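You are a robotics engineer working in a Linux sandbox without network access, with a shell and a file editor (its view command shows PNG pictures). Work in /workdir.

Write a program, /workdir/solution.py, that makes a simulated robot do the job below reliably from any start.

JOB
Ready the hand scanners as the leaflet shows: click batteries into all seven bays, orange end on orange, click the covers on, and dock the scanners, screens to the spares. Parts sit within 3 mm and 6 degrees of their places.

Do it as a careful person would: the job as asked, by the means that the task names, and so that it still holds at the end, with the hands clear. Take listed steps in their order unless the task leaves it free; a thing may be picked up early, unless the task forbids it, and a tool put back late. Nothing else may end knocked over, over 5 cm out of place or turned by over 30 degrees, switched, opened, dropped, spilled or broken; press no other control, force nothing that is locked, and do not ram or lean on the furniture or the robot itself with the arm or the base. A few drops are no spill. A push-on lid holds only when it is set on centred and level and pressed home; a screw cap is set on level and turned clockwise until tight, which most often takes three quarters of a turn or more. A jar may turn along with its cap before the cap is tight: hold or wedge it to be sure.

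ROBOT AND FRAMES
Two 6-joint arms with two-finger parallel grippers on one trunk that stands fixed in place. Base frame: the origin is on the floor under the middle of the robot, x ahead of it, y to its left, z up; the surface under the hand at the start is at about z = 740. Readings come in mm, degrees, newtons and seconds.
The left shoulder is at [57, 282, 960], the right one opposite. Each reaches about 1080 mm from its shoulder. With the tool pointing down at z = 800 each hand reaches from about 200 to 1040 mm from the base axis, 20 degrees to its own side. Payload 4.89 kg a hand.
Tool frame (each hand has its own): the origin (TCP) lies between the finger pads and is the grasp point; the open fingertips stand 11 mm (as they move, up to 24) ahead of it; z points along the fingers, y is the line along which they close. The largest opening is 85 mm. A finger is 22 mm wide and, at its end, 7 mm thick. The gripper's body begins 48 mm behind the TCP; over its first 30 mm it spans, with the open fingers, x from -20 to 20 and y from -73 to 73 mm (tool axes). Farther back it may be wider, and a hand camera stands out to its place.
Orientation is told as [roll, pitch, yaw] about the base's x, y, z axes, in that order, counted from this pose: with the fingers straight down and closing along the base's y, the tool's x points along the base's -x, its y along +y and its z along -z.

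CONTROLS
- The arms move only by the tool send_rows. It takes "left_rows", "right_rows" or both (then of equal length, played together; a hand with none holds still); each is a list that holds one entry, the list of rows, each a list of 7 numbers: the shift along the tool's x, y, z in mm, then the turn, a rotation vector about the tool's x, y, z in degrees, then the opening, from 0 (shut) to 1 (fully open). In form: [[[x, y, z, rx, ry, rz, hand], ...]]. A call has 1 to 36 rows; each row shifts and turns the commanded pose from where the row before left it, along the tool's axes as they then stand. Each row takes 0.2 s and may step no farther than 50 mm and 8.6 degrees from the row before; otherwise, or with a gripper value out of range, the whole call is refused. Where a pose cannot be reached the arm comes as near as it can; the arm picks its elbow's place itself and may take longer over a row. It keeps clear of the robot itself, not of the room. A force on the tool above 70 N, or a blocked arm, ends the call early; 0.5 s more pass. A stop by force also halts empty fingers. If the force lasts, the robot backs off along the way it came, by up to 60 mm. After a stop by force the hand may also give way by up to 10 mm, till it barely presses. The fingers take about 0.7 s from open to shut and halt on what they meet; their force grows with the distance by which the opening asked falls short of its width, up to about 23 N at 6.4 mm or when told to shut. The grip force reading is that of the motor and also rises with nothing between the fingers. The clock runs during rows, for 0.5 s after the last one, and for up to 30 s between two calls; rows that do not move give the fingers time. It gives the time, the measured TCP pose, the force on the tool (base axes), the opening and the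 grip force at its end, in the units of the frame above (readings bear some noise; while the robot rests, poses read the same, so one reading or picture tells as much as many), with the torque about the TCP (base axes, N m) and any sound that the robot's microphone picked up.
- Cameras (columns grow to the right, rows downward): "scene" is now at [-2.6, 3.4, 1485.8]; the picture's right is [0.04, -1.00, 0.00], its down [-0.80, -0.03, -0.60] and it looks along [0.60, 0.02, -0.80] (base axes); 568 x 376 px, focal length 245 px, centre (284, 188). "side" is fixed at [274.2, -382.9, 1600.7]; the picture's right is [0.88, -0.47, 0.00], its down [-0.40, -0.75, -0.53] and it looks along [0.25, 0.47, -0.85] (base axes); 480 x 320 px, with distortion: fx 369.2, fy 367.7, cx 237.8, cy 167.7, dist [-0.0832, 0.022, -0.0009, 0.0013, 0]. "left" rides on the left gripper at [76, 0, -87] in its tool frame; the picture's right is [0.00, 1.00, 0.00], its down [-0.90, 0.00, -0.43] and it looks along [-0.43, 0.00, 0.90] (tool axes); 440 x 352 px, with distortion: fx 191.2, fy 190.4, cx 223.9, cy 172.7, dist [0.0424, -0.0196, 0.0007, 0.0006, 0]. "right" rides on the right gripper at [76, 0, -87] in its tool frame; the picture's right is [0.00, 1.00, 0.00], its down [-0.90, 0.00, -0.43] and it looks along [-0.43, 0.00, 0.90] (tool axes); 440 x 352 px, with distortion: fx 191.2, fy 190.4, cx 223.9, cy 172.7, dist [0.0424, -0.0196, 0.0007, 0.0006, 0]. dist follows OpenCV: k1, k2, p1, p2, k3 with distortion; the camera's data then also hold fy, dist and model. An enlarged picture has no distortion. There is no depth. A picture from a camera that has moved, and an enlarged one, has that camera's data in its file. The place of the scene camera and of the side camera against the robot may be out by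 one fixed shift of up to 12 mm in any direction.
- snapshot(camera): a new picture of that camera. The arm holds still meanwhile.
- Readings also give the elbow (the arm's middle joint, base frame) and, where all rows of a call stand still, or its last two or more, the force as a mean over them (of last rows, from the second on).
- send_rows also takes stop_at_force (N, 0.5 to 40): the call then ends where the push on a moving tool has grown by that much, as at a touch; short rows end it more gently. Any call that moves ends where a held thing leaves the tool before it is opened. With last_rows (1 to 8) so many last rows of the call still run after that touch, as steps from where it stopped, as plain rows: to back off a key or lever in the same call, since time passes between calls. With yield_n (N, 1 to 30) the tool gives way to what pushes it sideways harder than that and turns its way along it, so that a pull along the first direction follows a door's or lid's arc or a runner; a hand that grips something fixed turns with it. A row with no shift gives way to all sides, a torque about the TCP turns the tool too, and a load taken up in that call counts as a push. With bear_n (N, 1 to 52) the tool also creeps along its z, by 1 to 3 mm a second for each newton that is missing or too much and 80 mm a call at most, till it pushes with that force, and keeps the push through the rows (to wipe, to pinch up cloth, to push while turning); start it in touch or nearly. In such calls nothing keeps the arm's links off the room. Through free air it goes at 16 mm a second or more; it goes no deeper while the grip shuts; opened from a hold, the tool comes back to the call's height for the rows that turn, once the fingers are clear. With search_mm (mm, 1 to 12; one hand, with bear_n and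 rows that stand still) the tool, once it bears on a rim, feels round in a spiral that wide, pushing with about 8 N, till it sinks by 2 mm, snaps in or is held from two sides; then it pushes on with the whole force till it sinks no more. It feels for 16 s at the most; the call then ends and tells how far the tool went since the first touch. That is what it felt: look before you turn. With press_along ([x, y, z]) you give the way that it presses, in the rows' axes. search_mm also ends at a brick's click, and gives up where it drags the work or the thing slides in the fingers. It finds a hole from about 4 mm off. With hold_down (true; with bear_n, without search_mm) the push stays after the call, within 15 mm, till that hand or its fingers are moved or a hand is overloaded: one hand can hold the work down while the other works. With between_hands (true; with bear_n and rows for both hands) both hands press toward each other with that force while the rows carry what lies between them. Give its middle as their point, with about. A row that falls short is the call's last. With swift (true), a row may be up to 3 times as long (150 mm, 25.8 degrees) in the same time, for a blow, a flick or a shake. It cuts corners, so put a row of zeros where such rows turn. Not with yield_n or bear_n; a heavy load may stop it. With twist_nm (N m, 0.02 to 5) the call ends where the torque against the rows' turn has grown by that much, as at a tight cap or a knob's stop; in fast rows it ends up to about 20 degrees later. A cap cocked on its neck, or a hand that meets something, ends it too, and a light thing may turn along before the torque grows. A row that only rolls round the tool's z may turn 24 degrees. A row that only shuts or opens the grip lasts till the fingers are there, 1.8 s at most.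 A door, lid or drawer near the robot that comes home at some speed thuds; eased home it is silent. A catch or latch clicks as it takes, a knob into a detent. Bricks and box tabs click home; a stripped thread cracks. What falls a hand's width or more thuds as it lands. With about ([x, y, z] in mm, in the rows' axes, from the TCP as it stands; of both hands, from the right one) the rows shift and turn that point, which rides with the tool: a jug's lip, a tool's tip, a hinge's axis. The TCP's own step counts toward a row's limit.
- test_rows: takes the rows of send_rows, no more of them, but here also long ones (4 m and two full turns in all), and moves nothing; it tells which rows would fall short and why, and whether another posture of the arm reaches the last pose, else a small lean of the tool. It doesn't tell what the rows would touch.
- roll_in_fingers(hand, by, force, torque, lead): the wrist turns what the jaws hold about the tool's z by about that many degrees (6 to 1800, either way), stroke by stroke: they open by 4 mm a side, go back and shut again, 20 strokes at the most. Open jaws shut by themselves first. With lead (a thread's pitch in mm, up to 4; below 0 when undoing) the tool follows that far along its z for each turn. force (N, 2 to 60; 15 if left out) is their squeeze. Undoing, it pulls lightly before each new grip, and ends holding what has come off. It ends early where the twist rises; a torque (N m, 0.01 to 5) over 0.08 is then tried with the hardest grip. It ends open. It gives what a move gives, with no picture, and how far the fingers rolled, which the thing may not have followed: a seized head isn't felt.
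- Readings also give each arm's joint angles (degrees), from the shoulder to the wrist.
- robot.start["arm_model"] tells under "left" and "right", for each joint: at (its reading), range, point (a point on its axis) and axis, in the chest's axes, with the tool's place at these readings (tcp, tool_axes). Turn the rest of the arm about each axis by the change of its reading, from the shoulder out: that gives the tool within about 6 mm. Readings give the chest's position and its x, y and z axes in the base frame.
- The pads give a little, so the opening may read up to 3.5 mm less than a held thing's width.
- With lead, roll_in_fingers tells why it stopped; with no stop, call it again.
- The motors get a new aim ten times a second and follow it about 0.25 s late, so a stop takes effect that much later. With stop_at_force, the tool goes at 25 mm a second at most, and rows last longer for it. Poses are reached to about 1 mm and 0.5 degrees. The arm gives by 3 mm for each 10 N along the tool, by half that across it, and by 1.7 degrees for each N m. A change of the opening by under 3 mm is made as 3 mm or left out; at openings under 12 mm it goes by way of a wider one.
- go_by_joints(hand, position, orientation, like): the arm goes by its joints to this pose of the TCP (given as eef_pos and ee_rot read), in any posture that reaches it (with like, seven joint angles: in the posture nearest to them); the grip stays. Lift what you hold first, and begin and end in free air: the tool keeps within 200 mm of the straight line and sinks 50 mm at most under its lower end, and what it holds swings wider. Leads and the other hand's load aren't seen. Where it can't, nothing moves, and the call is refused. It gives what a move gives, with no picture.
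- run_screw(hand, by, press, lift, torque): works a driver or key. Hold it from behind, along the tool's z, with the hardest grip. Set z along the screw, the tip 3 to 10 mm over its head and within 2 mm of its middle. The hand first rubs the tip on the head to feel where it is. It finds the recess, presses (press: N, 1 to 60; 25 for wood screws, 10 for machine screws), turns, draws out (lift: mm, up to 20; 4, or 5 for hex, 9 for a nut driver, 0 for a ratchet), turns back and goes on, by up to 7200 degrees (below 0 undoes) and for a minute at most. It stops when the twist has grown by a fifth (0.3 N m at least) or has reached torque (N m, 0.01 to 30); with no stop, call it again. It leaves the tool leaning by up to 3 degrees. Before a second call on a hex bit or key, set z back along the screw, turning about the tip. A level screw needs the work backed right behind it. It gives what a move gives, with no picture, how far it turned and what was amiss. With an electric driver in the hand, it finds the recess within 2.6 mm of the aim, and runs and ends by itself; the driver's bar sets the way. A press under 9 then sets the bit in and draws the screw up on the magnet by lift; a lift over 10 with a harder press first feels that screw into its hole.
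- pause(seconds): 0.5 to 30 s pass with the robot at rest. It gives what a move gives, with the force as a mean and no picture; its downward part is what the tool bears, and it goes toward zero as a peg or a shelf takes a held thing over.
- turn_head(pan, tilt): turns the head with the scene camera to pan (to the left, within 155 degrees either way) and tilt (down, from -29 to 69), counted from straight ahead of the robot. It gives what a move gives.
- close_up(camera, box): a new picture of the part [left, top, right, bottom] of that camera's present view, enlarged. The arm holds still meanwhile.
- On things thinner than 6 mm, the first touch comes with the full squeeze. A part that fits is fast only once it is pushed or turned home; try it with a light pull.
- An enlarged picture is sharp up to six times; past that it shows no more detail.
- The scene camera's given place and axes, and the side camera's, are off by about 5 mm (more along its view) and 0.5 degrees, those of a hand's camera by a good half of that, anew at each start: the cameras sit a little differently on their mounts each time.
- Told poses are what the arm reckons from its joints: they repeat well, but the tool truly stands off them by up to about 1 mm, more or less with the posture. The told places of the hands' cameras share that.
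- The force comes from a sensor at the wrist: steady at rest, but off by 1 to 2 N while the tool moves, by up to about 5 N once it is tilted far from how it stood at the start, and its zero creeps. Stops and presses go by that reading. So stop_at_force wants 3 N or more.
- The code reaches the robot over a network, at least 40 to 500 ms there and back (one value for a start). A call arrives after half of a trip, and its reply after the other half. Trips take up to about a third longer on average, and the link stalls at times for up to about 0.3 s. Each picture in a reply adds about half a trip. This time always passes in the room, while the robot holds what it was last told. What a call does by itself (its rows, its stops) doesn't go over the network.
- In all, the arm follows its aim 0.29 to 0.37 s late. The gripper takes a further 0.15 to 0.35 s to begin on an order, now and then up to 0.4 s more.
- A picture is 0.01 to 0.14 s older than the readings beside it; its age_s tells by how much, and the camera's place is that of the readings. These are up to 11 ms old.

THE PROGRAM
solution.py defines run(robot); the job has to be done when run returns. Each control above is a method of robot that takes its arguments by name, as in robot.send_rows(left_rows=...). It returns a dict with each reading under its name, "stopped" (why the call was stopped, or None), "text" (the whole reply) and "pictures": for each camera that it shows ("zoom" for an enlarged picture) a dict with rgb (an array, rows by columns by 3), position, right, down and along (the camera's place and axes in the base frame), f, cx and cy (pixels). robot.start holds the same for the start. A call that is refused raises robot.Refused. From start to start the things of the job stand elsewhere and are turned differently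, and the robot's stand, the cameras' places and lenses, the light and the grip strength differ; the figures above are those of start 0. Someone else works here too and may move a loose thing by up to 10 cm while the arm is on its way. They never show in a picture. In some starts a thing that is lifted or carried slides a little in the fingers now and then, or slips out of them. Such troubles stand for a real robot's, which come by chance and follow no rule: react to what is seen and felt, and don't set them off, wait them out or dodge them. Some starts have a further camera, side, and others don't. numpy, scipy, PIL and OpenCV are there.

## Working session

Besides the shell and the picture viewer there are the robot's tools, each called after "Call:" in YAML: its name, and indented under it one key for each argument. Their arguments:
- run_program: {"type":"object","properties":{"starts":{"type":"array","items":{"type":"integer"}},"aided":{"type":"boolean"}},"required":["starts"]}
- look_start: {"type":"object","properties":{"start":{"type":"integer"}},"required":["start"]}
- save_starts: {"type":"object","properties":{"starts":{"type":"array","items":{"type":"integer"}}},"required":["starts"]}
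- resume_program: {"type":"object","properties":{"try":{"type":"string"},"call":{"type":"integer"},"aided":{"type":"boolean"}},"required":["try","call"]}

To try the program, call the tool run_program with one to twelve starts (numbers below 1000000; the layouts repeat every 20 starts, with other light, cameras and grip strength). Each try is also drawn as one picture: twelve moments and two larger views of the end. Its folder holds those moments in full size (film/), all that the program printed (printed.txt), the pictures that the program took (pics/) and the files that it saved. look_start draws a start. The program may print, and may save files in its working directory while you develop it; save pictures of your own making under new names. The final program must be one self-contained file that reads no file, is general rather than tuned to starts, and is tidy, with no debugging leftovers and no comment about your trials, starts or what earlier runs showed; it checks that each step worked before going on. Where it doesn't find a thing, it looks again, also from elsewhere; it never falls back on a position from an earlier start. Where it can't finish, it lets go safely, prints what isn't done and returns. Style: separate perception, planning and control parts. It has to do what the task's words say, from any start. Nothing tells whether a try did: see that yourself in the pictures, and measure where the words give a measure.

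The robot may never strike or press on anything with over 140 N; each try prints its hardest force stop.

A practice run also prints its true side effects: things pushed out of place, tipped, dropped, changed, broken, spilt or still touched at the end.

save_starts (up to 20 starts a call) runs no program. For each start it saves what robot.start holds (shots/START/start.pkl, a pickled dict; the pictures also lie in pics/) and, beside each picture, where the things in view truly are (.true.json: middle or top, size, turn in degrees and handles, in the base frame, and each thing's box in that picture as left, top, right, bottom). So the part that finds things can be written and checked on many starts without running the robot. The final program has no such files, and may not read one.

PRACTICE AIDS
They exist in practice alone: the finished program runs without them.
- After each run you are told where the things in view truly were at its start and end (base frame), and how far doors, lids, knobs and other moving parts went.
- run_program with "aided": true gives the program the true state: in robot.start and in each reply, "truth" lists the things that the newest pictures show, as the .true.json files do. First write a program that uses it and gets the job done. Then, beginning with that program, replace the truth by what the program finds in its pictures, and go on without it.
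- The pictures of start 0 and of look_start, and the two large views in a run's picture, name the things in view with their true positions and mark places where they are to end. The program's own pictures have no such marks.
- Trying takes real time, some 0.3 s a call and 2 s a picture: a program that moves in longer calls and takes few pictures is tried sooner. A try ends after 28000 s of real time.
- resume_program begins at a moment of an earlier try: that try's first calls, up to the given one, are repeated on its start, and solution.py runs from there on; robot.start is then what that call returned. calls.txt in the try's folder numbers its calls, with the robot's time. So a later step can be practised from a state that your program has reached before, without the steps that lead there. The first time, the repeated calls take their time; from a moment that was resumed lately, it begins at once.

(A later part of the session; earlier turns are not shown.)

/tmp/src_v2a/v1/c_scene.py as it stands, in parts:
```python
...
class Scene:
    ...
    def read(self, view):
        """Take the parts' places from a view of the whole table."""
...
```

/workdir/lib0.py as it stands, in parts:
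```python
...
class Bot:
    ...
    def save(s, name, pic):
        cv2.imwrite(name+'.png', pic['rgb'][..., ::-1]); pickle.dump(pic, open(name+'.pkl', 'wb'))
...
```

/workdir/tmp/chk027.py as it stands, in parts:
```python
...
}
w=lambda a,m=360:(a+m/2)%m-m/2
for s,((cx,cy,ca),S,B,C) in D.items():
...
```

Call:
run_program:
  starts: [94,95,96,97,98,99,100,101,102,103]

```text
start 94: the program ran to its end; ended at 639 s after 297 calls; force stops 0; side effects: none; picture: runs/029_start94/film.png
truly, at the start (base frame, mm): charging cradle middle [696.0, -2.0, 762.0], turned -98.0 degrees; hand scanner middle [506.0, 323.0, 751.0], turned 84.0 degrees; hand scanner middle [483.0, 185.0, 751.0], turned -102.0 degrees; hand scanner middle [505.0, 72.0, 751.0], turned -102.0 degrees; scanner battery middle [513.0, -12.0, 746.0], turned 99.0 degrees; scanner battery middle [445.0, -220.0, 746.0], turned -125.0 degrees; scanner battery middle [639.0, -203.0, 746.0], turned -176.0 degrees; scanner battery middle [523.0, -258.0, 746.0], turned 8.0 degrees; scanner battery middle [546.0, -178.0, 746.0], turned 155.0 degrees; scanner battery middle [795.0, -246.0, 746.0], turned -72.0 degrees; scanner battery middle [709.0, -255.0, 746.0], turned -3.0 degrees; battery cover middle [683.0, 339.0, 746.0], turned -108.0 degrees; battery cover middle [761.0, 188.0, 746.0], turned 86.0 degrees; battery cover middle [437.0, -73.0, 746.0], turned -4.0 degrees; bearing block middle [567.0, 410.0, 751.0], turned -90.0 degrees; red end stop middle [635.0, 430.0, 771.0], turned 0.0 degrees
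truly, at the end (base frame, mm): charging cradle middle [696.0, -2.0, 762.0], turned -98.0 degrees; hand scanner middle [757.0, 79.0, 831.0], turned 82.0 degrees; hand scanner middle [743.0, -10.0, 831.0], turned 81.0 degrees; hand scanner middle [730.0, -99.0, 831.0], turned 82.0 degrees; scanner battery middle [756.0, -12.0, 827.0], turned 81.0 degrees; scanner battery middle [743.0, -101.0, 827.0], turned 82.0 degrees; scanner battery middle [645.0, -92.0, 763.0], turned -98.0 degrees; scanner battery middle [770.0, 77.0, 827.0], turned 82.0 degrees; scanner battery middle [673.0, 98.0, 763.0], turned -99.0 degrees; scanner battery middle [664.0, 35.0, 763.0], turned -98.0 degrees; scanner battery middle [654.0, -29.0, 763.0], turned -99.0 degrees; battery cover middle [774.0, 76.0, 827.0], turned -98.0 degrees; battery cover middle [760.0, -12.0, 827.0], turned -99.0 degrees; battery cover middle [746.0, -102.0, 827.0], turned -98.0 degrees; guide rail middle [447.0, 720.0, 751.0], turned -90.0 degrees; short divider middle [559.0, -655.0, 775.0], turned -90.0 degrees
Trouble: the battery slipped out of the left hand.

start 95: the program ran to its end; ended at 614 s after 313 calls; force stops 0; side effects: none; picture: runs/029_start95/film.png
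truly, at the start (base frame, mm): charging cradle middle [794.0, -52.0, 762.0], turned -92.0 degrees; hand scanner middle [612.0, 234.0, 751.0], turned -95.0 degrees; hand scanner middle [594.0, 128.0, 751.0], turned -68.0 degrees; hand scanner middle [598.0, 20.0, 751.0], turned -89.0 degrees; scanner battery middle [616.0, -56.0, 746.0], turned -14.0 degrees; scanner battery middle [769.0, -279.0, 746.0], turned -66.0 degrees; scanner battery middle [541.0, -298.0, 746.0], turned -178.0 degrees; scanner battery middle [685.0, -362.0, 746.0], turned 171.0 degrees; scanner battery middle [522.0, -158.0, 746.0], turned 11.0 degrees; scanner battery middle [655.0, -281.0, 746.0], turned -90.0 degrees; scanner battery middle [920.0, -248.0, 746.0], turned 138.0 degrees; battery cover middle [824.0, 185.0, 746.0], turned 152.0 degrees; battery cover middle [746.0, 288.0, 746.0], turned -153.0 degrees; battery cover middle [534.0, -65.0, 746.0], turned -129.0 degrees; bearing block middle [611.0, 360.0, 751.0], turned -92.0 degrees; bearing block middle [667.0, 360.0, 751.0], turned -90.0 degrees
truly, at the end (base frame, mm): charging cradle middle [794.0, -52.0, 762.0], turned -92.0 degrees; hand scanner middle [841.0, -54.0, 831.0], turned 88.0 degrees; hand scanner middle [845.0, 36.0, 831.0], turned 88.0 degrees; hand scanner middle [838.0, -143.0, 831.0], turned 88.0 degrees; scanner battery middle [760.0, 45.0, 763.0], turned -92.0 degrees; scanner battery middle [753.0, -146.0, 763.0], turned -92.0 degrees; scanner battery middle [852.0, -143.0, 827.0], turned 88.0 degrees; scanner battery middle [755.0, -83.0, 763.0], turned -92.0 degrees; scanner battery middle [858.0, 35.0, 827.0], turned 88.0 degrees; scanner battery middle [758.0, -19.0, 763.0], turned -92.0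 degrees; scanner battery middle [855.0, -54.0, 827.0], turned 88.0 degrees; battery cover middle [862.0, 35.0, 827.0], turned 88.0 degrees; battery cover middle [858.0, -54.0, 827.0], turned 88.0 degrees; battery cover middle [855.0, -144.0, 827.0], turned 88.0 degrees; guide rail middle [547.0, 670.0, 751.0], turned -90.0 degrees; guide rail middle [613.0, 670.0, 751.0], turned -90.0 degrees
Trouble: the right hand missed the battery.
Trouble: the scanner slipped out of the left hand.

start 96: the program ran to its end; ended at 634 s after 281 calls; force stops 0; side effects: none; picture: runs/029_start96/film.png
truly, at the start (base frame, mm): charging cradle middle [709.0, -108.0, 762.0], turned -92.0 degrees; hand scanner middle [471.0, 187.0, 751.0], turned -175.0 degrees; hand scanner middle [476.0, 56.0, 751.0], turned -95.0 degrees; hand scanner middle [513.0, -23.0, 751.0], turned -89.0 degrees; scanner battery middle [775.0, -301.0, 746.0], turned 43.0 degrees; scanner battery middle [445.0, -370.0, 746.0], turned 62.0 degrees; scanner battery middle [554.0, -247.0, 746.0], turned -71.0 degrees; scanner battery middle [590.0, -419.0, 746.0], turned -4.0 degrees; scanner battery middle [704.0, -384.0, 746.0], turned -39.0 degrees; scanner battery middle [423.0, -265.0, 746.0], turned -178.0 degrees; scanner battery middle [658.0, -300.0, 746.0], turned 70.0 degrees; battery cover middle [611.0, 88.0, 746.0], turned -128.0 degrees; battery cover middle [636.0, 188.0, 746.0], turned -67.0 degrees; battery cover middle [499.0, -152.0, 746.0], turned -134.0 degrees; bearing block middle [567.0, 310.0, 751.0], turned -90.0 degrees; bearing block middle [511.0, 310.0, 751.0], turned -92.0 degrees
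truly, at the end (base frame, mm): charging cradle middle [709.0, -108.0, 762.0], turned -92.0 degrees; hand scanner middle [760.0, -21.0, 831.0], turned 87.0 degrees; hand scanner middle [757.0, -110.0, 831.0], turned 87.0 degrees; hand scanner middle [752.0, -200.0, 831.0], turned 87.0 degrees; scanner battery middle [774.0, -22.0, 827.0], turned 87.0 degrees; scanner battery middle [676.0, -11.0, 763.0], turned -93.0 degrees; scanner battery middle [673.0, -75.0, 763.0], turned -92.0 degrees; scanner battery middle [670.0, -139.0, 763.0], turned -92.0 degrees; scanner battery middle [667.0, -203.0, 763.0], turned -92.0 degrees; scanner battery middle [765.0, -200.0, 827.0], turned 87.0 degrees; scanner battery middle [770.0, -110.0, 827.0], turned 87.0 degrees; battery cover middle [774.0, -111.0, 827.0], turned -93.0 degrees; battery cover middle [777.0, -22.0, 827.0], turned -93.0 degrees; battery cover middle [769.0, -201.0, 827.0], turned 87.0 degrees; guide rail middle [447.0, 620.0, 751.0], turned -90.0 degrees; guide rail middle [513.0, 620.0, 751.0], turned -90.0 degrees
Trouble: the left hand missed the battery.

start 97: the program ran to its end; ended at 620 s after 274 calls; force stops 0; side effects: none; picture: runs/029_start97/film.png
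truly, at the start (base frame, mm): charging cradle middle [660.0, -75.0, 762.0], turned -89.0 degrees; hand scanner middle [461.0, 100.0, 751.0], turned -146.0 degrees; hand scanner middle [697.0, 200.0, 751.0], turned 170.0 degrees; hand scanner middle [452.0, -23.0, 751.0], turned -88.0 degrees; scanner battery middle [375.0, -353.0, 746.0], turned 148.0 degrees; scanner battery middle [516.0, -104.0, 746.0], turned -29.0 degrees; scanner battery middle [646.0, -290.0, 746.0], turned -118.0 degrees; scanner battery middle [553.0, -316.0, 746.0], turned 40.0 degrees; scanner battery middle [468.0, -218.0, 746.0], turned -70.0 degrees; scanner battery middle [479.0, -294.0, 746.0], turned -17.0 degrees; scanner battery middle [607.0, -395.0, 746.0], turned 100.0 degrees; battery cover middle [589.0, 119.0, 746.0], turned 102.0 degrees; battery cover middle [572.0, 257.0, 746.0], turned -87.0 degrees; battery cover middle [409.0, -133.0, 746.0], turned -131.0 degrees; red end stop middle [585.0, 330.0, 771.0], turned 0.0 degrees; track thumb nut middle [659.0, 310.0, 756.0], turned -90.0 degrees
truly, at the end (base frame, mm): charging cradle middle [659.0, -75.0, 762.0], turned -89.0 degrees; hand scanner middle [707.0, -73.0, 831.0], turned 91.0 degrees; hand scanner middle [705.0, 17.0, 831.0], turned 91.0 degrees; hand scanner middle [708.0, -164.0, 831.0], turned 91.0 degrees; scanner battery middle [718.0, 17.0, 827.0], turned 91.0 degrees; scanner battery middle [620.0, 21.0, 763.0], turned -89.0 degrees; scanner battery middle [624.0, -171.0, 763.0], turned -89.0 degrees; scanner battery middle [623.0, -107.0, 763.0], turned -89.0 degrees; scanner battery middle [722.0, -164.0, 827.0], turned 91.0 degrees; scanner battery middle [621.0, -43.0, 763.0], turned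 -89.0 degrees; scanner battery middle [720.0, -73.0, 827.0], turned 91.0 degrees; battery cover middle [724.0, -73.0, 827.0], turned 91.0 degrees; battery cover middle [722.0, 17.0, 827.0], turned -89.0 degrees; battery cover middle [725.0, -163.0, 827.0], turned 91.0 degrees; guide rail middle [397.0, 620.0, 751.0], turned -90.0 degrees; guide rail middle [463.0, 620.0, 751.0], turned -90.0 degrees
Trouble: the left hand missed the battery.

start 98: the program ran to its end; ended at 666 s after 292 calls; force stops 0; side effects: none; picture: runs/029_start98/film.png
truly, at the start (base frame, mm): charging cradle middle [659.0, 50.0, 762.0], turned -88.0 degrees; hand scanner middle [436.0, 353.0, 751.0], turned -108.0 degrees; hand scanner middle [462.0, 192.0, 751.0], turned -14.0 degrees; hand scanner middle [467.0, 47.0, 751.0], turned 89.0 degrees; scanner battery middle [495.0, -29.0, 746.0], turned 68.0 degrees; scanner battery middle [688.0, -181.0, 746.0], turned 45.0 degrees; scanner battery middle [497.0, -235.0, 746.0], turned -28.0 degrees; scanner battery middle [605.0, -136.0, 746.0], turned -121.0 degrees; scanner battery middle [395.0, -65.0, 746.0], turned 54.0 degrees; scanner battery middle [488.0, -102.0, 746.0], turned 172.0 degrees; scanner battery middle [417.0, -215.0, 746.0], turned 14.0 degrees; battery cover middle [589.0, 246.0, 746.0], turned -89.0 degrees; battery cover middle [606.0, 365.0, 746.0], turned -77.0 degrees; battery cover middle [580.0, -221.0, 746.0], turned -176.0 degrees; bearing block middle [517.0, 460.0, 751.0], turned -90.0 degrees; red end stop middle [585.0, 480.0, 771.0], turned 0.0 degrees
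truly, at the end (base frame, mm): charging cradle middle [669.0, 78.0, 762.0], turned -87.0 degrees; hand scanner middle [712.0, 170.0, 831.0], turned 93.0 degrees; hand scanner middle [717.0, 80.0, 831.0], turned 93.0 degrees; hand scanner middle [720.0, -9.0, 831.0], turned 93.0 degrees; scanner battery middle [730.0, 81.0, 827.0], turned 93.0 degrees; scanner battery middle [636.0, -20.0, 763.0], turned -87.0 degrees; scanner battery middle [630.0, 108.0, 763.0], turned -87.0 degrees; scanner battery middle [633.0, 44.0, 763.0], turned -87.0 degrees; scanner battery middle [726.0, 171.0, 827.0], turned 93.0 degrees; scanner battery middle [627.0, 172.0, 763.0], turned -87.0 degrees; scanner battery middle [734.0, -8.0, 827.0], turned 93.0 degrees; battery cover middle [734.0, 81.0, 827.0], turned 93.0 degrees; battery cover middle [738.0, -8.0, 827.0], turned -87.0 degrees; battery cover middle [729.0, 171.0, 827.0], turned -87.0 degrees; short divider middle [509.0, -605.0, 775.0], turned -90.0 degrees; bearing block middle [405.0, 570.0, 751.0], turned -93.0 degrees
Trouble: the cradle is not where it was seen.

start 99: the program ran to its end; ended at 579 s after 269 calls; force stops 0; side effects: none; picture: runs/029_start99/film.png
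truly, at the start (base frame, mm): charging cradle middle [652.0, -81.0, 762.0], turned -92.0 degrees; hand scanner middle [741.0, 236.0, 751.0], turned 173.0 degrees; hand scanner middle [428.0, 244.0, 751.0], turned 83.0 degrees; hand scanner middle [435.0, 102.0, 751.0], turned 6.0 degrees; scanner battery middle [385.0, -360.0, 746.0], turned -96.0 degrees; scanner battery middle [512.0, -230.0, 746.0], turned -73.0 degrees; scanner battery middle [476.0, -329.0, 746.0], turned -96.0 degrees; scanner battery middle [703.0, -316.0, 746.0], turned -118.0 degrees; scanner battery middle [586.0, -302.0, 746.0], turned 68.0 degrees; scanner battery middle [372.0, -163.0, 746.0], turned -35.0 degrees; scanner battery middle [398.0, -286.0, 746.0], turned 8.0 degrees; battery cover middle [649.0, 130.0, 746.0], turned 51.0 degrees; battery cover middle [648.0, 253.0, 746.0], turned -56.0 degrees; battery cover middle [393.0, -59.0, 746.0], turned -57.0 degrees; red end stop middle [585.0, 380.0, 771.0], turned 0.0 degrees; bearing block middle [517.0, 360.0, 751.0], turned -90.0 degrees
truly, at the end (base frame, mm): charging cradle middle [652.0, -82.0, 762.0], turned -92.0 degrees; hand scanner middle [703.0, 6.0, 831.0], turned 88.0 degrees; hand scanner middle [699.0, -84.0, 831.0], turned 88.0 degrees; hand scanner middle [695.0, -174.0, 831.0], turned 88.0 degrees; scanner battery middle [616.0, -48.0, 763.0], turned -93.0 degrees; scanner battery middle [613.0, -112.0, 763.0], turned -92.0 degrees; scanner battery middle [716.0, 6.0, 827.0], turned 88.0 degrees; scanner battery middle [610.0, -176.0, 763.0], turned -92.0 degrees; scanner battery middle [713.0, -84.0, 827.0], turned 88.0 degrees; scanner battery middle [618.0, 16.0, 763.0], turned -92.0 degrees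; battery cover middle [717.0, -84.0, 827.0], turned -92.0 degrees; battery cover middle [720.0, 6.0, 827.0], turned 88.0 degrees; battery cover middle [712.0, -174.0, 827.0], turned 88.0 degrees; short divider middle [509.0, -705.0, 775.0], turned -90.0 degrees; guide rail middle [397.0, 670.0, 751.0], turned -90.0 degrees; guide rail middle [463.0, 670.0, 751.0], turned -90.0 degrees

start 100: the program ran to its end; ended at 615 s after 282 calls; force stops 0; side effects: none; picture: runs/029_start100/film.png
truly, at the start (base frame, mm): charging cradle middle [639.0, 105.0, 762.0], turned -94.0 degrees; hand scanner middle [455.0, 322.0, 751.0], turned 59.0 degrees; hand scanner middle [439.0, 205.0, 751.0], turned -94.0 degrees; hand scanner middle [447.0, 124.0, 751.0], turned -88.0 degrees; scanner battery middle [647.0, -236.0, 746.0], turned -64.0 degrees; scanner battery middle [379.0, -88.0, 746.0], turned 169.0 degrees; scanner battery middle [561.0, -159.0, 746.0], turned 38.0 degrees; scanner battery middle [688.0, -144.0, 746.0], turned 84.0 degrees; scanner battery middle [485.0, 21.0, 746.0], turned 102.0 degrees; scanner battery middle [469.0, -96.0, 746.0], turned 47.0 degrees; scanner battery middle [425.0, -210.0, 746.0], turned -178.0 degrees; battery cover middle [586.0, 400.0, 746.0], turned -87.0 degrees; battery cover middle [795.0, 296.0, 746.0], turned -41.0 degrees; battery cover middle [396.0, 8.0, 746.0], turned 144.0 degrees; red end stop middle [585.0, 480.0, 771.0], turned 0.0 degrees; track thumb nut middle [659.0, 460.0, 756.0], turned -90.0 degrees
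truly, at the end (base frame, mm): charging cradle middle [639.0, 105.0, 762.0], turned -95.0 degrees; hand scanner middle [693.0, 190.0, 831.0], turned 86.0 degrees; hand scanner middle [686.0, 101.0, 831.0], turned 85.0 degrees; hand scanner middle [679.0, 11.0, 831.0], turned 85.0 degrees; scanner battery middle [599.0, 76.0, 763.0], turned -95.0 degrees; scanner battery middle [604.0, 140.0, 763.0], turned -95.0 degrees; scanner battery middle [700.0, 100.0, 827.0], turned 85.0 degrees; scanner battery middle [609.0, 204.0, 763.0], turned -94.0 degrees; scanner battery middle [707.0, 189.0, 827.0], turned 86.0 degrees; scanner battery middle [692.0, 10.0, 827.0], turned 85.0 degrees; scanner battery middle [594.0, 12.0, 763.0], turned -95.0 degrees; battery cover middle [711.0, 189.0, 827.0], turned 86.0 degrees; battery cover middle [696.0, 10.0, 827.0], turned 85.0 degrees; battery cover middle [703.0, 100.0, 827.0], turned -95.0 degrees; short divider middle [509.0, -605.0, 775.0], turned -90.0 degrees; bearing block middle [405.0, 570.0, 751.0], turned -93.0 degrees
Trouble: the battery slipped out of the right hand.

start 101: the program ran to its end; ended at 562 s after 264 calls; force stops 0; side effects: none; picture: runs/029_start101/film.png
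truly, at the start (base frame, mm): charging cradle middle [712.0, -33.0, 762.0], turned -79.0 degrees; hand scanner middle [620.0, 306.0, 751.0], turned -3.0 degrees; hand scanner middle [481.0, 212.0, 751.0], turned -87.0 degrees; hand scanner middle [507.0, 118.0, 751.0], turned -93.0 degrees; scanner battery middle [435.0, 10.0, 746.0], turned 81.0 degrees; scanner battery middle [563.0, -130.0, 746.0], turned -96.0 degrees; scanner battery middle [558.0, -232.0, 746.0], turned -137.0 degrees; scanner battery middle [765.0, -236.0, 746.0], turned -88.0 degrees; scanner battery middle [480.0, -58.0, 746.0], turned 124.0 degrees; scanner battery middle [473.0, -134.0, 746.0], turned -89.0 degrees; scanner battery middle [466.0, -215.0, 746.0], turned -62.0 degrees; battery cover middle [758.0, 263.0, 746.0], turned -79.0 degrees; battery cover middle [645.0, 168.0, 746.0], turned -154.0 degrees; battery cover middle [519.0, 33.0, 746.0], turned -94.0 degrees; short divider middle [603.0, -605.0, 775.0], turned -90.0 degrees; short divider middle [559.0, -605.0, 775.0], turned -90.0 degrees
truly, at the end (base frame, mm): charging cradle middle [711.0, -33.0, 762.0], turned -79.0 degrees; hand scanner middle [758.0, -24.0, 831.0], turned 101.0 degrees; hand scanner middle [742.0, 63.0, 831.0], turned 101.0 degrees; hand scanner middle [774.0, -113.0, 831.0], turned 101.0 degrees; scanner battery middle [755.0, 66.0, 827.0], turned 101.0 degrees; scanner battery middle [787.0, -111.0, 827.0], turned 101.0 degrees; scanner battery middle [680.0, -72.0, 763.0], turned -79.0 degrees; scanner battery middle [692.0, -134.0, 763.0], turned -79.0 degrees; scanner battery middle [771.0, -21.0, 827.0], turned 101.0 degrees; scanner battery middle [657.0, 54.0, 763.0], turned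 -80.0 degrees; scanner battery middle [669.0, -9.0, 763.0], turned -80.0 degrees; battery cover middle [774.0, -21.0, 827.0], turned -79.0 degrees; battery cover middle [758.0, 66.0, 827.0], turned 101.0 degrees; battery cover middle [791.0, -110.0, 827.0], turned 101.0 degrees; bearing block middle [455.0, 570.0, 751.0], turned -93.0 degrees; short divider middle [559.0, -605.0, 775.0], turned -90.0 degrees

start 102: the program ran to its end; ended at 640 s after 265 calls; force stops 0; side effects: none; picture: runs/029_start102/film.png
truly, at the start (base frame, mm): charging cradle middle [695.0, -1.0, 762.0], turned -84.0 degrees; hand scanner middle [511.0, 307.0, 751.0], turned -87.0 degrees; hand scanner middle [505.0, 199.0, 751.0], turned -85.0 degrees; hand scanner middle [498.0, 120.0, 751.0], turned -89.0 degrees; scanner battery middle [799.0, -219.0, 746.0], turned 35.0 degrees; scanner battery middle [540.0, 22.0, 746.0], turned -32.0 degrees; scanner battery middle [622.0, -258.0, 746.0], turned -9.0 degrees; scanner battery middle [549.0, -229.0, 746.0], turned 156.0 degrees; scanner battery middle [437.0, -70.0, 746.0], turned -71.0 degrees; scanner battery middle [450.0, -139.0, 746.0], turned -86.0 degrees; scanner battery middle [527.0, -146.0, 746.0], turned -92.0 degrees; battery cover middle [648.0, 272.0, 746.0], turned 107.0 degrees; battery cover middle [558.0, 402.0, 746.0], turned -76.0 degrees; battery cover middle [445.0, 29.0, 746.0], turned -115.0 degrees; bearing block middle [511.0, 460.0, 751.0], turned -92.0 degrees; bearing block middle [567.0, 460.0, 751.0], turned -90.0 degrees
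truly, at the end (base frame, mm): charging cradle middle [695.0, -1.0, 762.0], turned -84.0 degrees; hand scanner middle [742.0, 5.0, 831.0], turned 97.0 degrees; hand scanner middle [732.0, 94.0, 831.0], turned 96.0 degrees; hand scanner middle [752.0, -85.0, 831.0], turned 97.0 degrees; scanner battery middle [755.0, 6.0, 827.0], turned 97.0 degrees; scanner battery middle [746.0, 95.0, 827.0], turned 96.0 degrees; scanner battery middle [669.0, -101.0, 763.0], turned -84.0 degrees; scanner battery middle [662.0, -37.0, 763.0], turned -84.0 degrees; scanner battery middle [766.0, -84.0, 827.0], turned 97.0 degrees; scanner battery middle [647.0, 90.0, 763.0], turned -84.0 degrees; scanner battery middle [654.0, 26.0, 763.0], turned -83.0 degrees; battery cover middle [749.0, 96.0, 827.0], turned -84.0 degrees; battery cover middle [759.0, 7.0, 827.0], turned 97.0 degrees; battery cover middle [769.0, -83.0, 827.0], turned 97.0 degrees; bearing block middle [455.0, 570.0, 751.0], turned -93.0 degrees; short divider middle [559.0, -605.0, 775.0], turned -90.0 degrees

start 103: the program ran to its end; ended at 595 s after 268 calls; force stops 0; side effects: none; picture: runs/029_start103/film.png
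truly, at the start (base frame, mm): charging cradle middle [714.0, 49.0, 762.0], turned -83.0 degrees; hand scanner middle [547.0, 368.0, 751.0], turned -70.0 degrees; hand scanner middle [470.0, 241.0, 751.0], turned 78.0 degrees; hand scanner middle [528.0, 144.0, 751.0], turned -93.0 degrees; scanner battery middle [523.0, -85.0, 746.0], turned -98.0 degrees; scanner battery middle [574.0, -166.0, 746.0], turned -112.0 degrees; scanner battery middle [666.0, -252.0, 746.0], turned 171.0 degrees; scanner battery middle [737.0, -170.0, 746.0], turned 38.0 degrees; scanner battery middle [463.0, -196.0, 746.0], turned -29.0 degrees; scanner battery middle [438.0, -2.0, 746.0], turned -2.0 degrees; scanner battery middle [652.0, -154.0, 746.0], turned -160.0 degrees; battery cover middle [714.0, 331.0, 746.0], turned 73.0 degrees; battery cover middle [603.0, 263.0, 746.0], turned 129.0 degrees; battery cover middle [536.0, 39.0, 746.0], turned 50.0 degrees; bearing block middle [511.0, 460.0, 751.0], turned -92.0 degrees; bearing block middle [567.0, 460.0, 751.0], turned -90.0 degrees
truly, at the end (base frame, mm): charging cradle middle [713.0, 49.0, 762.0], turned -83.0 degrees; hand scanner middle [771.0, -35.0, 831.0], turned 97.0 degrees; hand scanner middle [749.0, 144.0, 831.0], turned 97.0 degrees; hand scanner middle [760.0, 55.0, 831.0], turned 97.0 degrees; scanner battery middle [664.0, 140.0, 763.0], turned -83.0 degrees; scanner battery middle [672.0, 76.0, 763.0], turned -83.0 degrees; scanner battery middle [688.0, -51.0, 763.0], turned -83.0 degrees; scanner battery middle [680.0, 13.0, 763.0], turned -83.0 degrees; scanner battery middle [785.0, -33.0, 827.0], turned 97.0 degrees; scanner battery middle [763.0, 145.0, 827.0], turned 97.0 degrees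; scanner battery middle [774.0, 57.0, 827.0], turned 97.0 degrees; battery cover middle [788.0, -33.0, 827.0], turned -83.0 degrees; battery cover middle [777.0, 57.0, 827.0], turned -83.0 degrees; battery cover middle [766.0, 146.0, 827.0], turned 97.0 degrees; bearing block middle [455.0, 570.0, 751.0], turned -93.0 degrees; short divider middle [559.0, -605.0, 775.0], turned -90.0 degrees
```

```bash
cd /workdir && python3 - <<'E'
s=open('tmp/chk027.py').read()
a=s.index('D={');b=s.index('w=lambda')
new='''D={
94:((696,-2,-98),[(757,79,831,82),(743,-10,831,81),(730,-99,831,82)],[(756,-12,827,81),(743,-101,827,82),(645,-92,763,-98),(770,77,827,82),(673,98,763,-99),(664,35,763,-98),(654,-29,763,-99)],[(774,76,827,-98),(760,-12,827,-99),(746,-102,827,-98)]),
95:((794,-52,-92),[(841,-54,831,88),(845,36,831,88),(838,-143,831,88)],[(760,45,763,-92),(753,-146,763,-92),(852,-143,827,88),(755,-83,763,-92),(858,35,827,88),(758,-19,763,-92),(855,-54,827,88)],[(862,35,827,88),(858,-54,827,88),(855,-144,827,88)]),
96:((709,-108,-92),[(760,-21,831,87),(757,-110,831,87),(752,-200,831,87)],[(774,-22,827,87),(676,-11,763,-93),(673,-75,763,-92),(670,-139,763,-92),(667,-203,763,-92),(765,-200,827,87),(770,-110,827,87)],[(774,-111,827,-93),(777,-22,827,-93),(769,-201,827,87)]),
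97:((659,-75,-89),[(707,-73,831,91),(705,17,831,91),(708,-164,831,91)],[(718,17,827,91),(620,21,763,-89),(624,-171,763,-89),(623,-107,763,-89),(722,-164,827,91),(621,-43,763,-89),(720,-73,827,91)],[(724,-73,827,91),(722,17,827,-89),(725,-163,827,91)]),
98:((669,78,-87),[(712,170,831,93),(717,80,831,93),(720,-9,831,93)],[(730,81,827,93),(636,-20,763,-87),(630,108,763,-87),(633,44,763,-87),(726,171,827,93),(627,172,763,-87),(734,-8,827,93)],[(734,81,827,93),(738,-8,827,-87),(729,171,827,-87)]),
99:((652,-82,-92),[(703,6,831,88),(699,-84,831,88),(695,-174,831,88)],[(616,-48,763,-93),(613,-112,763,-92),(716,6,827,88),(610,-176,763,-92),(713,-84,827,88),(618,16,763,-92),(709,-174,827,88)][:6],[(717,-84,827,-92),(720,6,827,88),(712,-174,827,88)]),
100:((639,105,-95),[(693,190,831,86),(686,101,831,85),(679,11,831,85)],[(599,76,763,-95),(604,140,763,-95),(700,100,827,85),(609,204,763,-94),(707,189,827,86),(692,10,827,85),(594,12,763,-95)],[(711,189,827,86),(696,10,827,85),(703,100,827,-95)]),
101:((711,-33,-79),[(758,-24,831,101),(742,63,831,101),(774,-113,831,101)],[(755,66,827,101),(787,-111,827,101),(680,-72,763,-79),(692,-134,763,-79),(771,-21,827,101),(657,54,763,-80),(669,-9,763,-80)],[(774,-21,827,-79),(758,66,827,101),(791,-110,827,101)]),
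102:((695,-1,-84),[(742,5,831,97),(732,94,831,96),(752,-85,831,97)],[(755,6,827,97),(746,95,827,96),(669,-101,763,-84),(662,-37,763,-84),(766,-84,827,97),(647,90,763,-84),(654,26,763,-83)],[(749,96,827,-84),(759,7,827,97),(769,-83,827,97)]),
103:((713,49,-83),[(771,-35,831,97),(749,144,831,97),(760,55,831,97)],[(664,140,763,-83),(672,76,763,-83),(688,-51,763,-83),(680,13,763,-83),(785,-33,827,97),(763,145,827,97),(774,57,827,97)],[(788,-33,827,-83),(777,57,827,-83),(766,146,827,97)]),
}
'''
exec(s[:a]+new+s[b:])
from PIL import Image
import glob
M=Image.new('RGB',(300*5,215*2))
for k,s in enumerate(range(94,104)):
    last=Image.open(sorted(glob.glob(f'/workdir/runs/029_start{s}/film/*'))[-1]).convert('RGB');W,H=last.size
    M.paste(last.crop((int(W*.33),int(H*.2),int(W*.72),int(H*.62))).resize((300,215),Image.LANCZOS),(300*(k%5),215*(k//5)))
M.save('/workdir/tmp/ends029.png')
E
cmp solution.py runs/029_start103/solution.py && echo same; ls runs/029_start99/pics | grep png | tail -n +5 | tr -d '_zom.png' | tr '\n' ' '; for d in 95 96 97; do echo; echo == $d; grep turn_head runs/029_start$d/calls.txt | tr '\n' ';'; done
```

```text
94 ['3/3 2.8mm 1deg', '7/7 2.4mm 1deg', '3/3 3.5mm 1deg']
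95 ['3/3 1.3mm 0deg', '7/7 1.6mm 0deg', '3/3 1.8mm 0deg']
96 ['3/3 1.8mm 1deg', '7/7 2.5mm 1deg', '3/3 2.4mm 1deg']
97 ['3/3 1.8mm 0deg', '7/7 1.8mm 0deg', '3/3 1.9mm 0deg']
98 ['3/3 1.5mm 0deg', '7/7 1.6mm 0deg', '3/3 1.8mm 0deg']
99 ['3/3 1.3mm 0deg', '6/7 1.4mm 1deg', '3/3 1.8mm 0deg']
100 ['3/3 1.4mm 1deg', '7/7 1.7mm 1deg', '3/3 1.8mm 1deg']
101 ['3/3 2.7mm 0deg', '7/7 2.2mm 1deg', '3/3 2.5mm 0deg']
102 ['3/3 1.4mm 1deg', '7/7 2.1mm 1deg', '3/3 1.9mm 1deg']
103 ['3/3 0.9mm 0deg', '7/7 1.5mm 0deg', '3/3 1.4mm 0deg']
same
005 006 007 008 009 010 013 015 018 020 027 028 029 030 031 032 035 037 040 042 045 052 061 069 086 094 102 109 118 125 133 140 154 162 170 176 188 195 202 209 222 230 239 250 252 260 268 278 280 288 297 308 
== 95
3 7.8 s turn_head;19 37.0 s turn_head;102 184.2 s turn_head;219 414.5 s turn_head;
== 96
3 8.6 s turn_head;21 43.4 s turn_head;121 252.2 s turn_head;
== 97
3 8.7 s turn_head;21 42.5 s turn_head;130 261.9 s turn_head;
```

View /workdir/tmp/ends029.png

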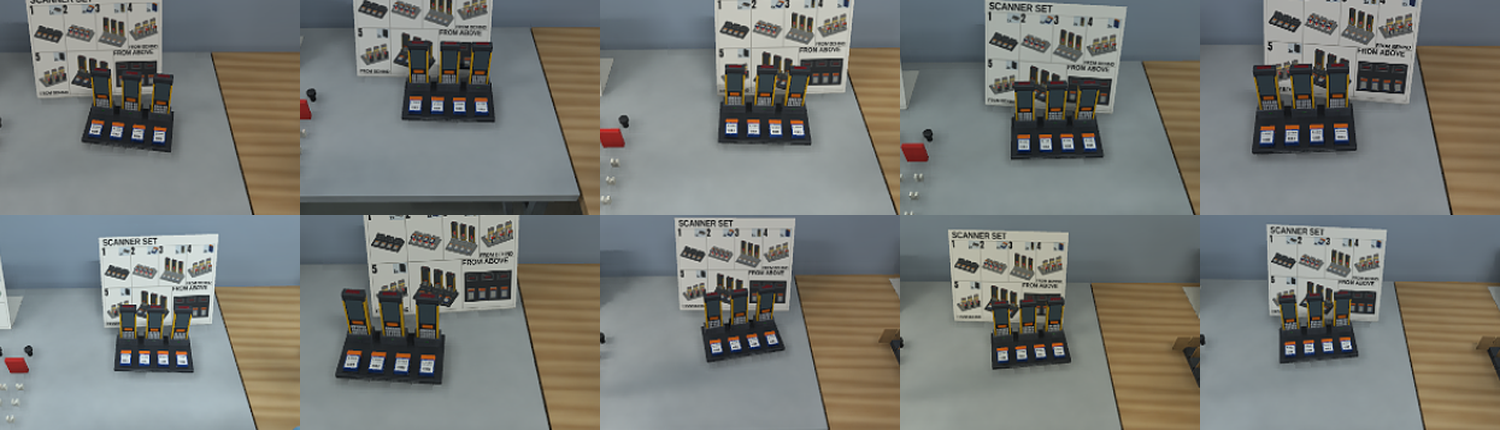

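```bash
cd /workdir && python3 - <<'E'
import numpy as np
from scipy.optimize import least_squares
R=lambda a:np.array([[np.cos(a),-np.sin(a)],[np.sin(a),np.cos(a)]])
cases={94:((696,-2,-98),[(673,98),(664,35),(654,-29),(645,-92)],[(757,79),(743,-10),(730,-99)],[(774,76),(760,-12),(746,-102)],[(770,77),(756,-12),(743,-101)]),
101:((711,-33,-79),[(657,54),(669,-9),(680,-72),(692,-134)],[(742,63),(758,-24),(774,-113)],[(758,66),(774,-21),(791,-110)],[(755,66),(771,-21),(787,-111)]),
87:((741,10,-85),[(695,102),(701,39),(707,-25),(713,-89)],[(780,104),(789,15),(797,-74)],[(797,106),(806,17),(814,-72)],[(793,105),(802,16),(810,-73)])}
for s,(c,sp,sc,cv,bt) in cases.items():
    L=np.array([(x,-38.2) for x in(-96,-32,32,96)]+[(0,0)]);P=np.array(sp+[c[:2]])
    x=least_squares(lambda x:(L@R(x[2]).T+x[:2]-P).ravel(),[c[0],c[1],np.radians(c[2])]).x
    loc=lambda p:(np.array(p)-x[:2])@R(x[2])
    print(s,'cradle',x[:2].round(1),np.degrees(x[2]).round(2),'scanner-dock',np.linalg.norm(loc(sc)-[(k,46.6) for k in(-90,0,90)],axis=1).round(1),
      'cover-scanner',np.linalg.norm(loc(cv)-loc(sc)-(0,17),axis=1).round(1),'battery-scanner',np.linalg.norm(loc(bt)-loc(sc)-(0,13.5),axis=1).round(1))
from PIL import Image
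ns=['195','202','209','222','230','239','250','260']
M=Image.new('RGB',(330*4,264*2))
for k,n in enumerate(['176','188','195','202','209','222','230','239']): M.paste(Image.open(f'runs/029_start99/pics/{n}_zoom.png').convert('RGB').resize((330,264)),(330*(k%4),264*(k//4)))
M.save('tmp/b99.png')
E
```

```text
94 cradle [696.6  -2.5] -98.39 scanner-dock [1.4 0.8 0.8] cover-scanner [0.5 0.5 1. ] battery-scanner [0.4 0.4 0.4]
101 cradle [711.8 -33.2] -79.48 scanner-dock [1.1 0.8 0.2] cover-scanner [0.7 0.7 0.3] battery-scanner [0.6 0.6 0.5]
87 cradle [741.8  10.3] -84.64 scanner-dock [0.3 0.9 1.1] cover-scanner [0.4 0.4 0.4] battery-scanner [0.5 0.5 0.5]
```

View /workdir/tmp/b99.png

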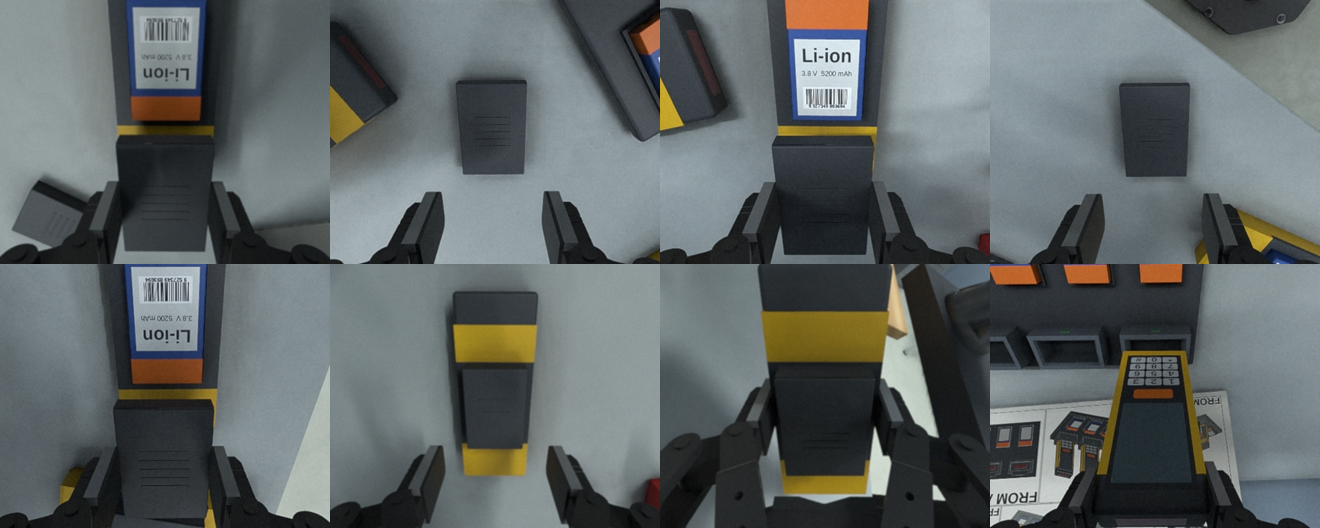

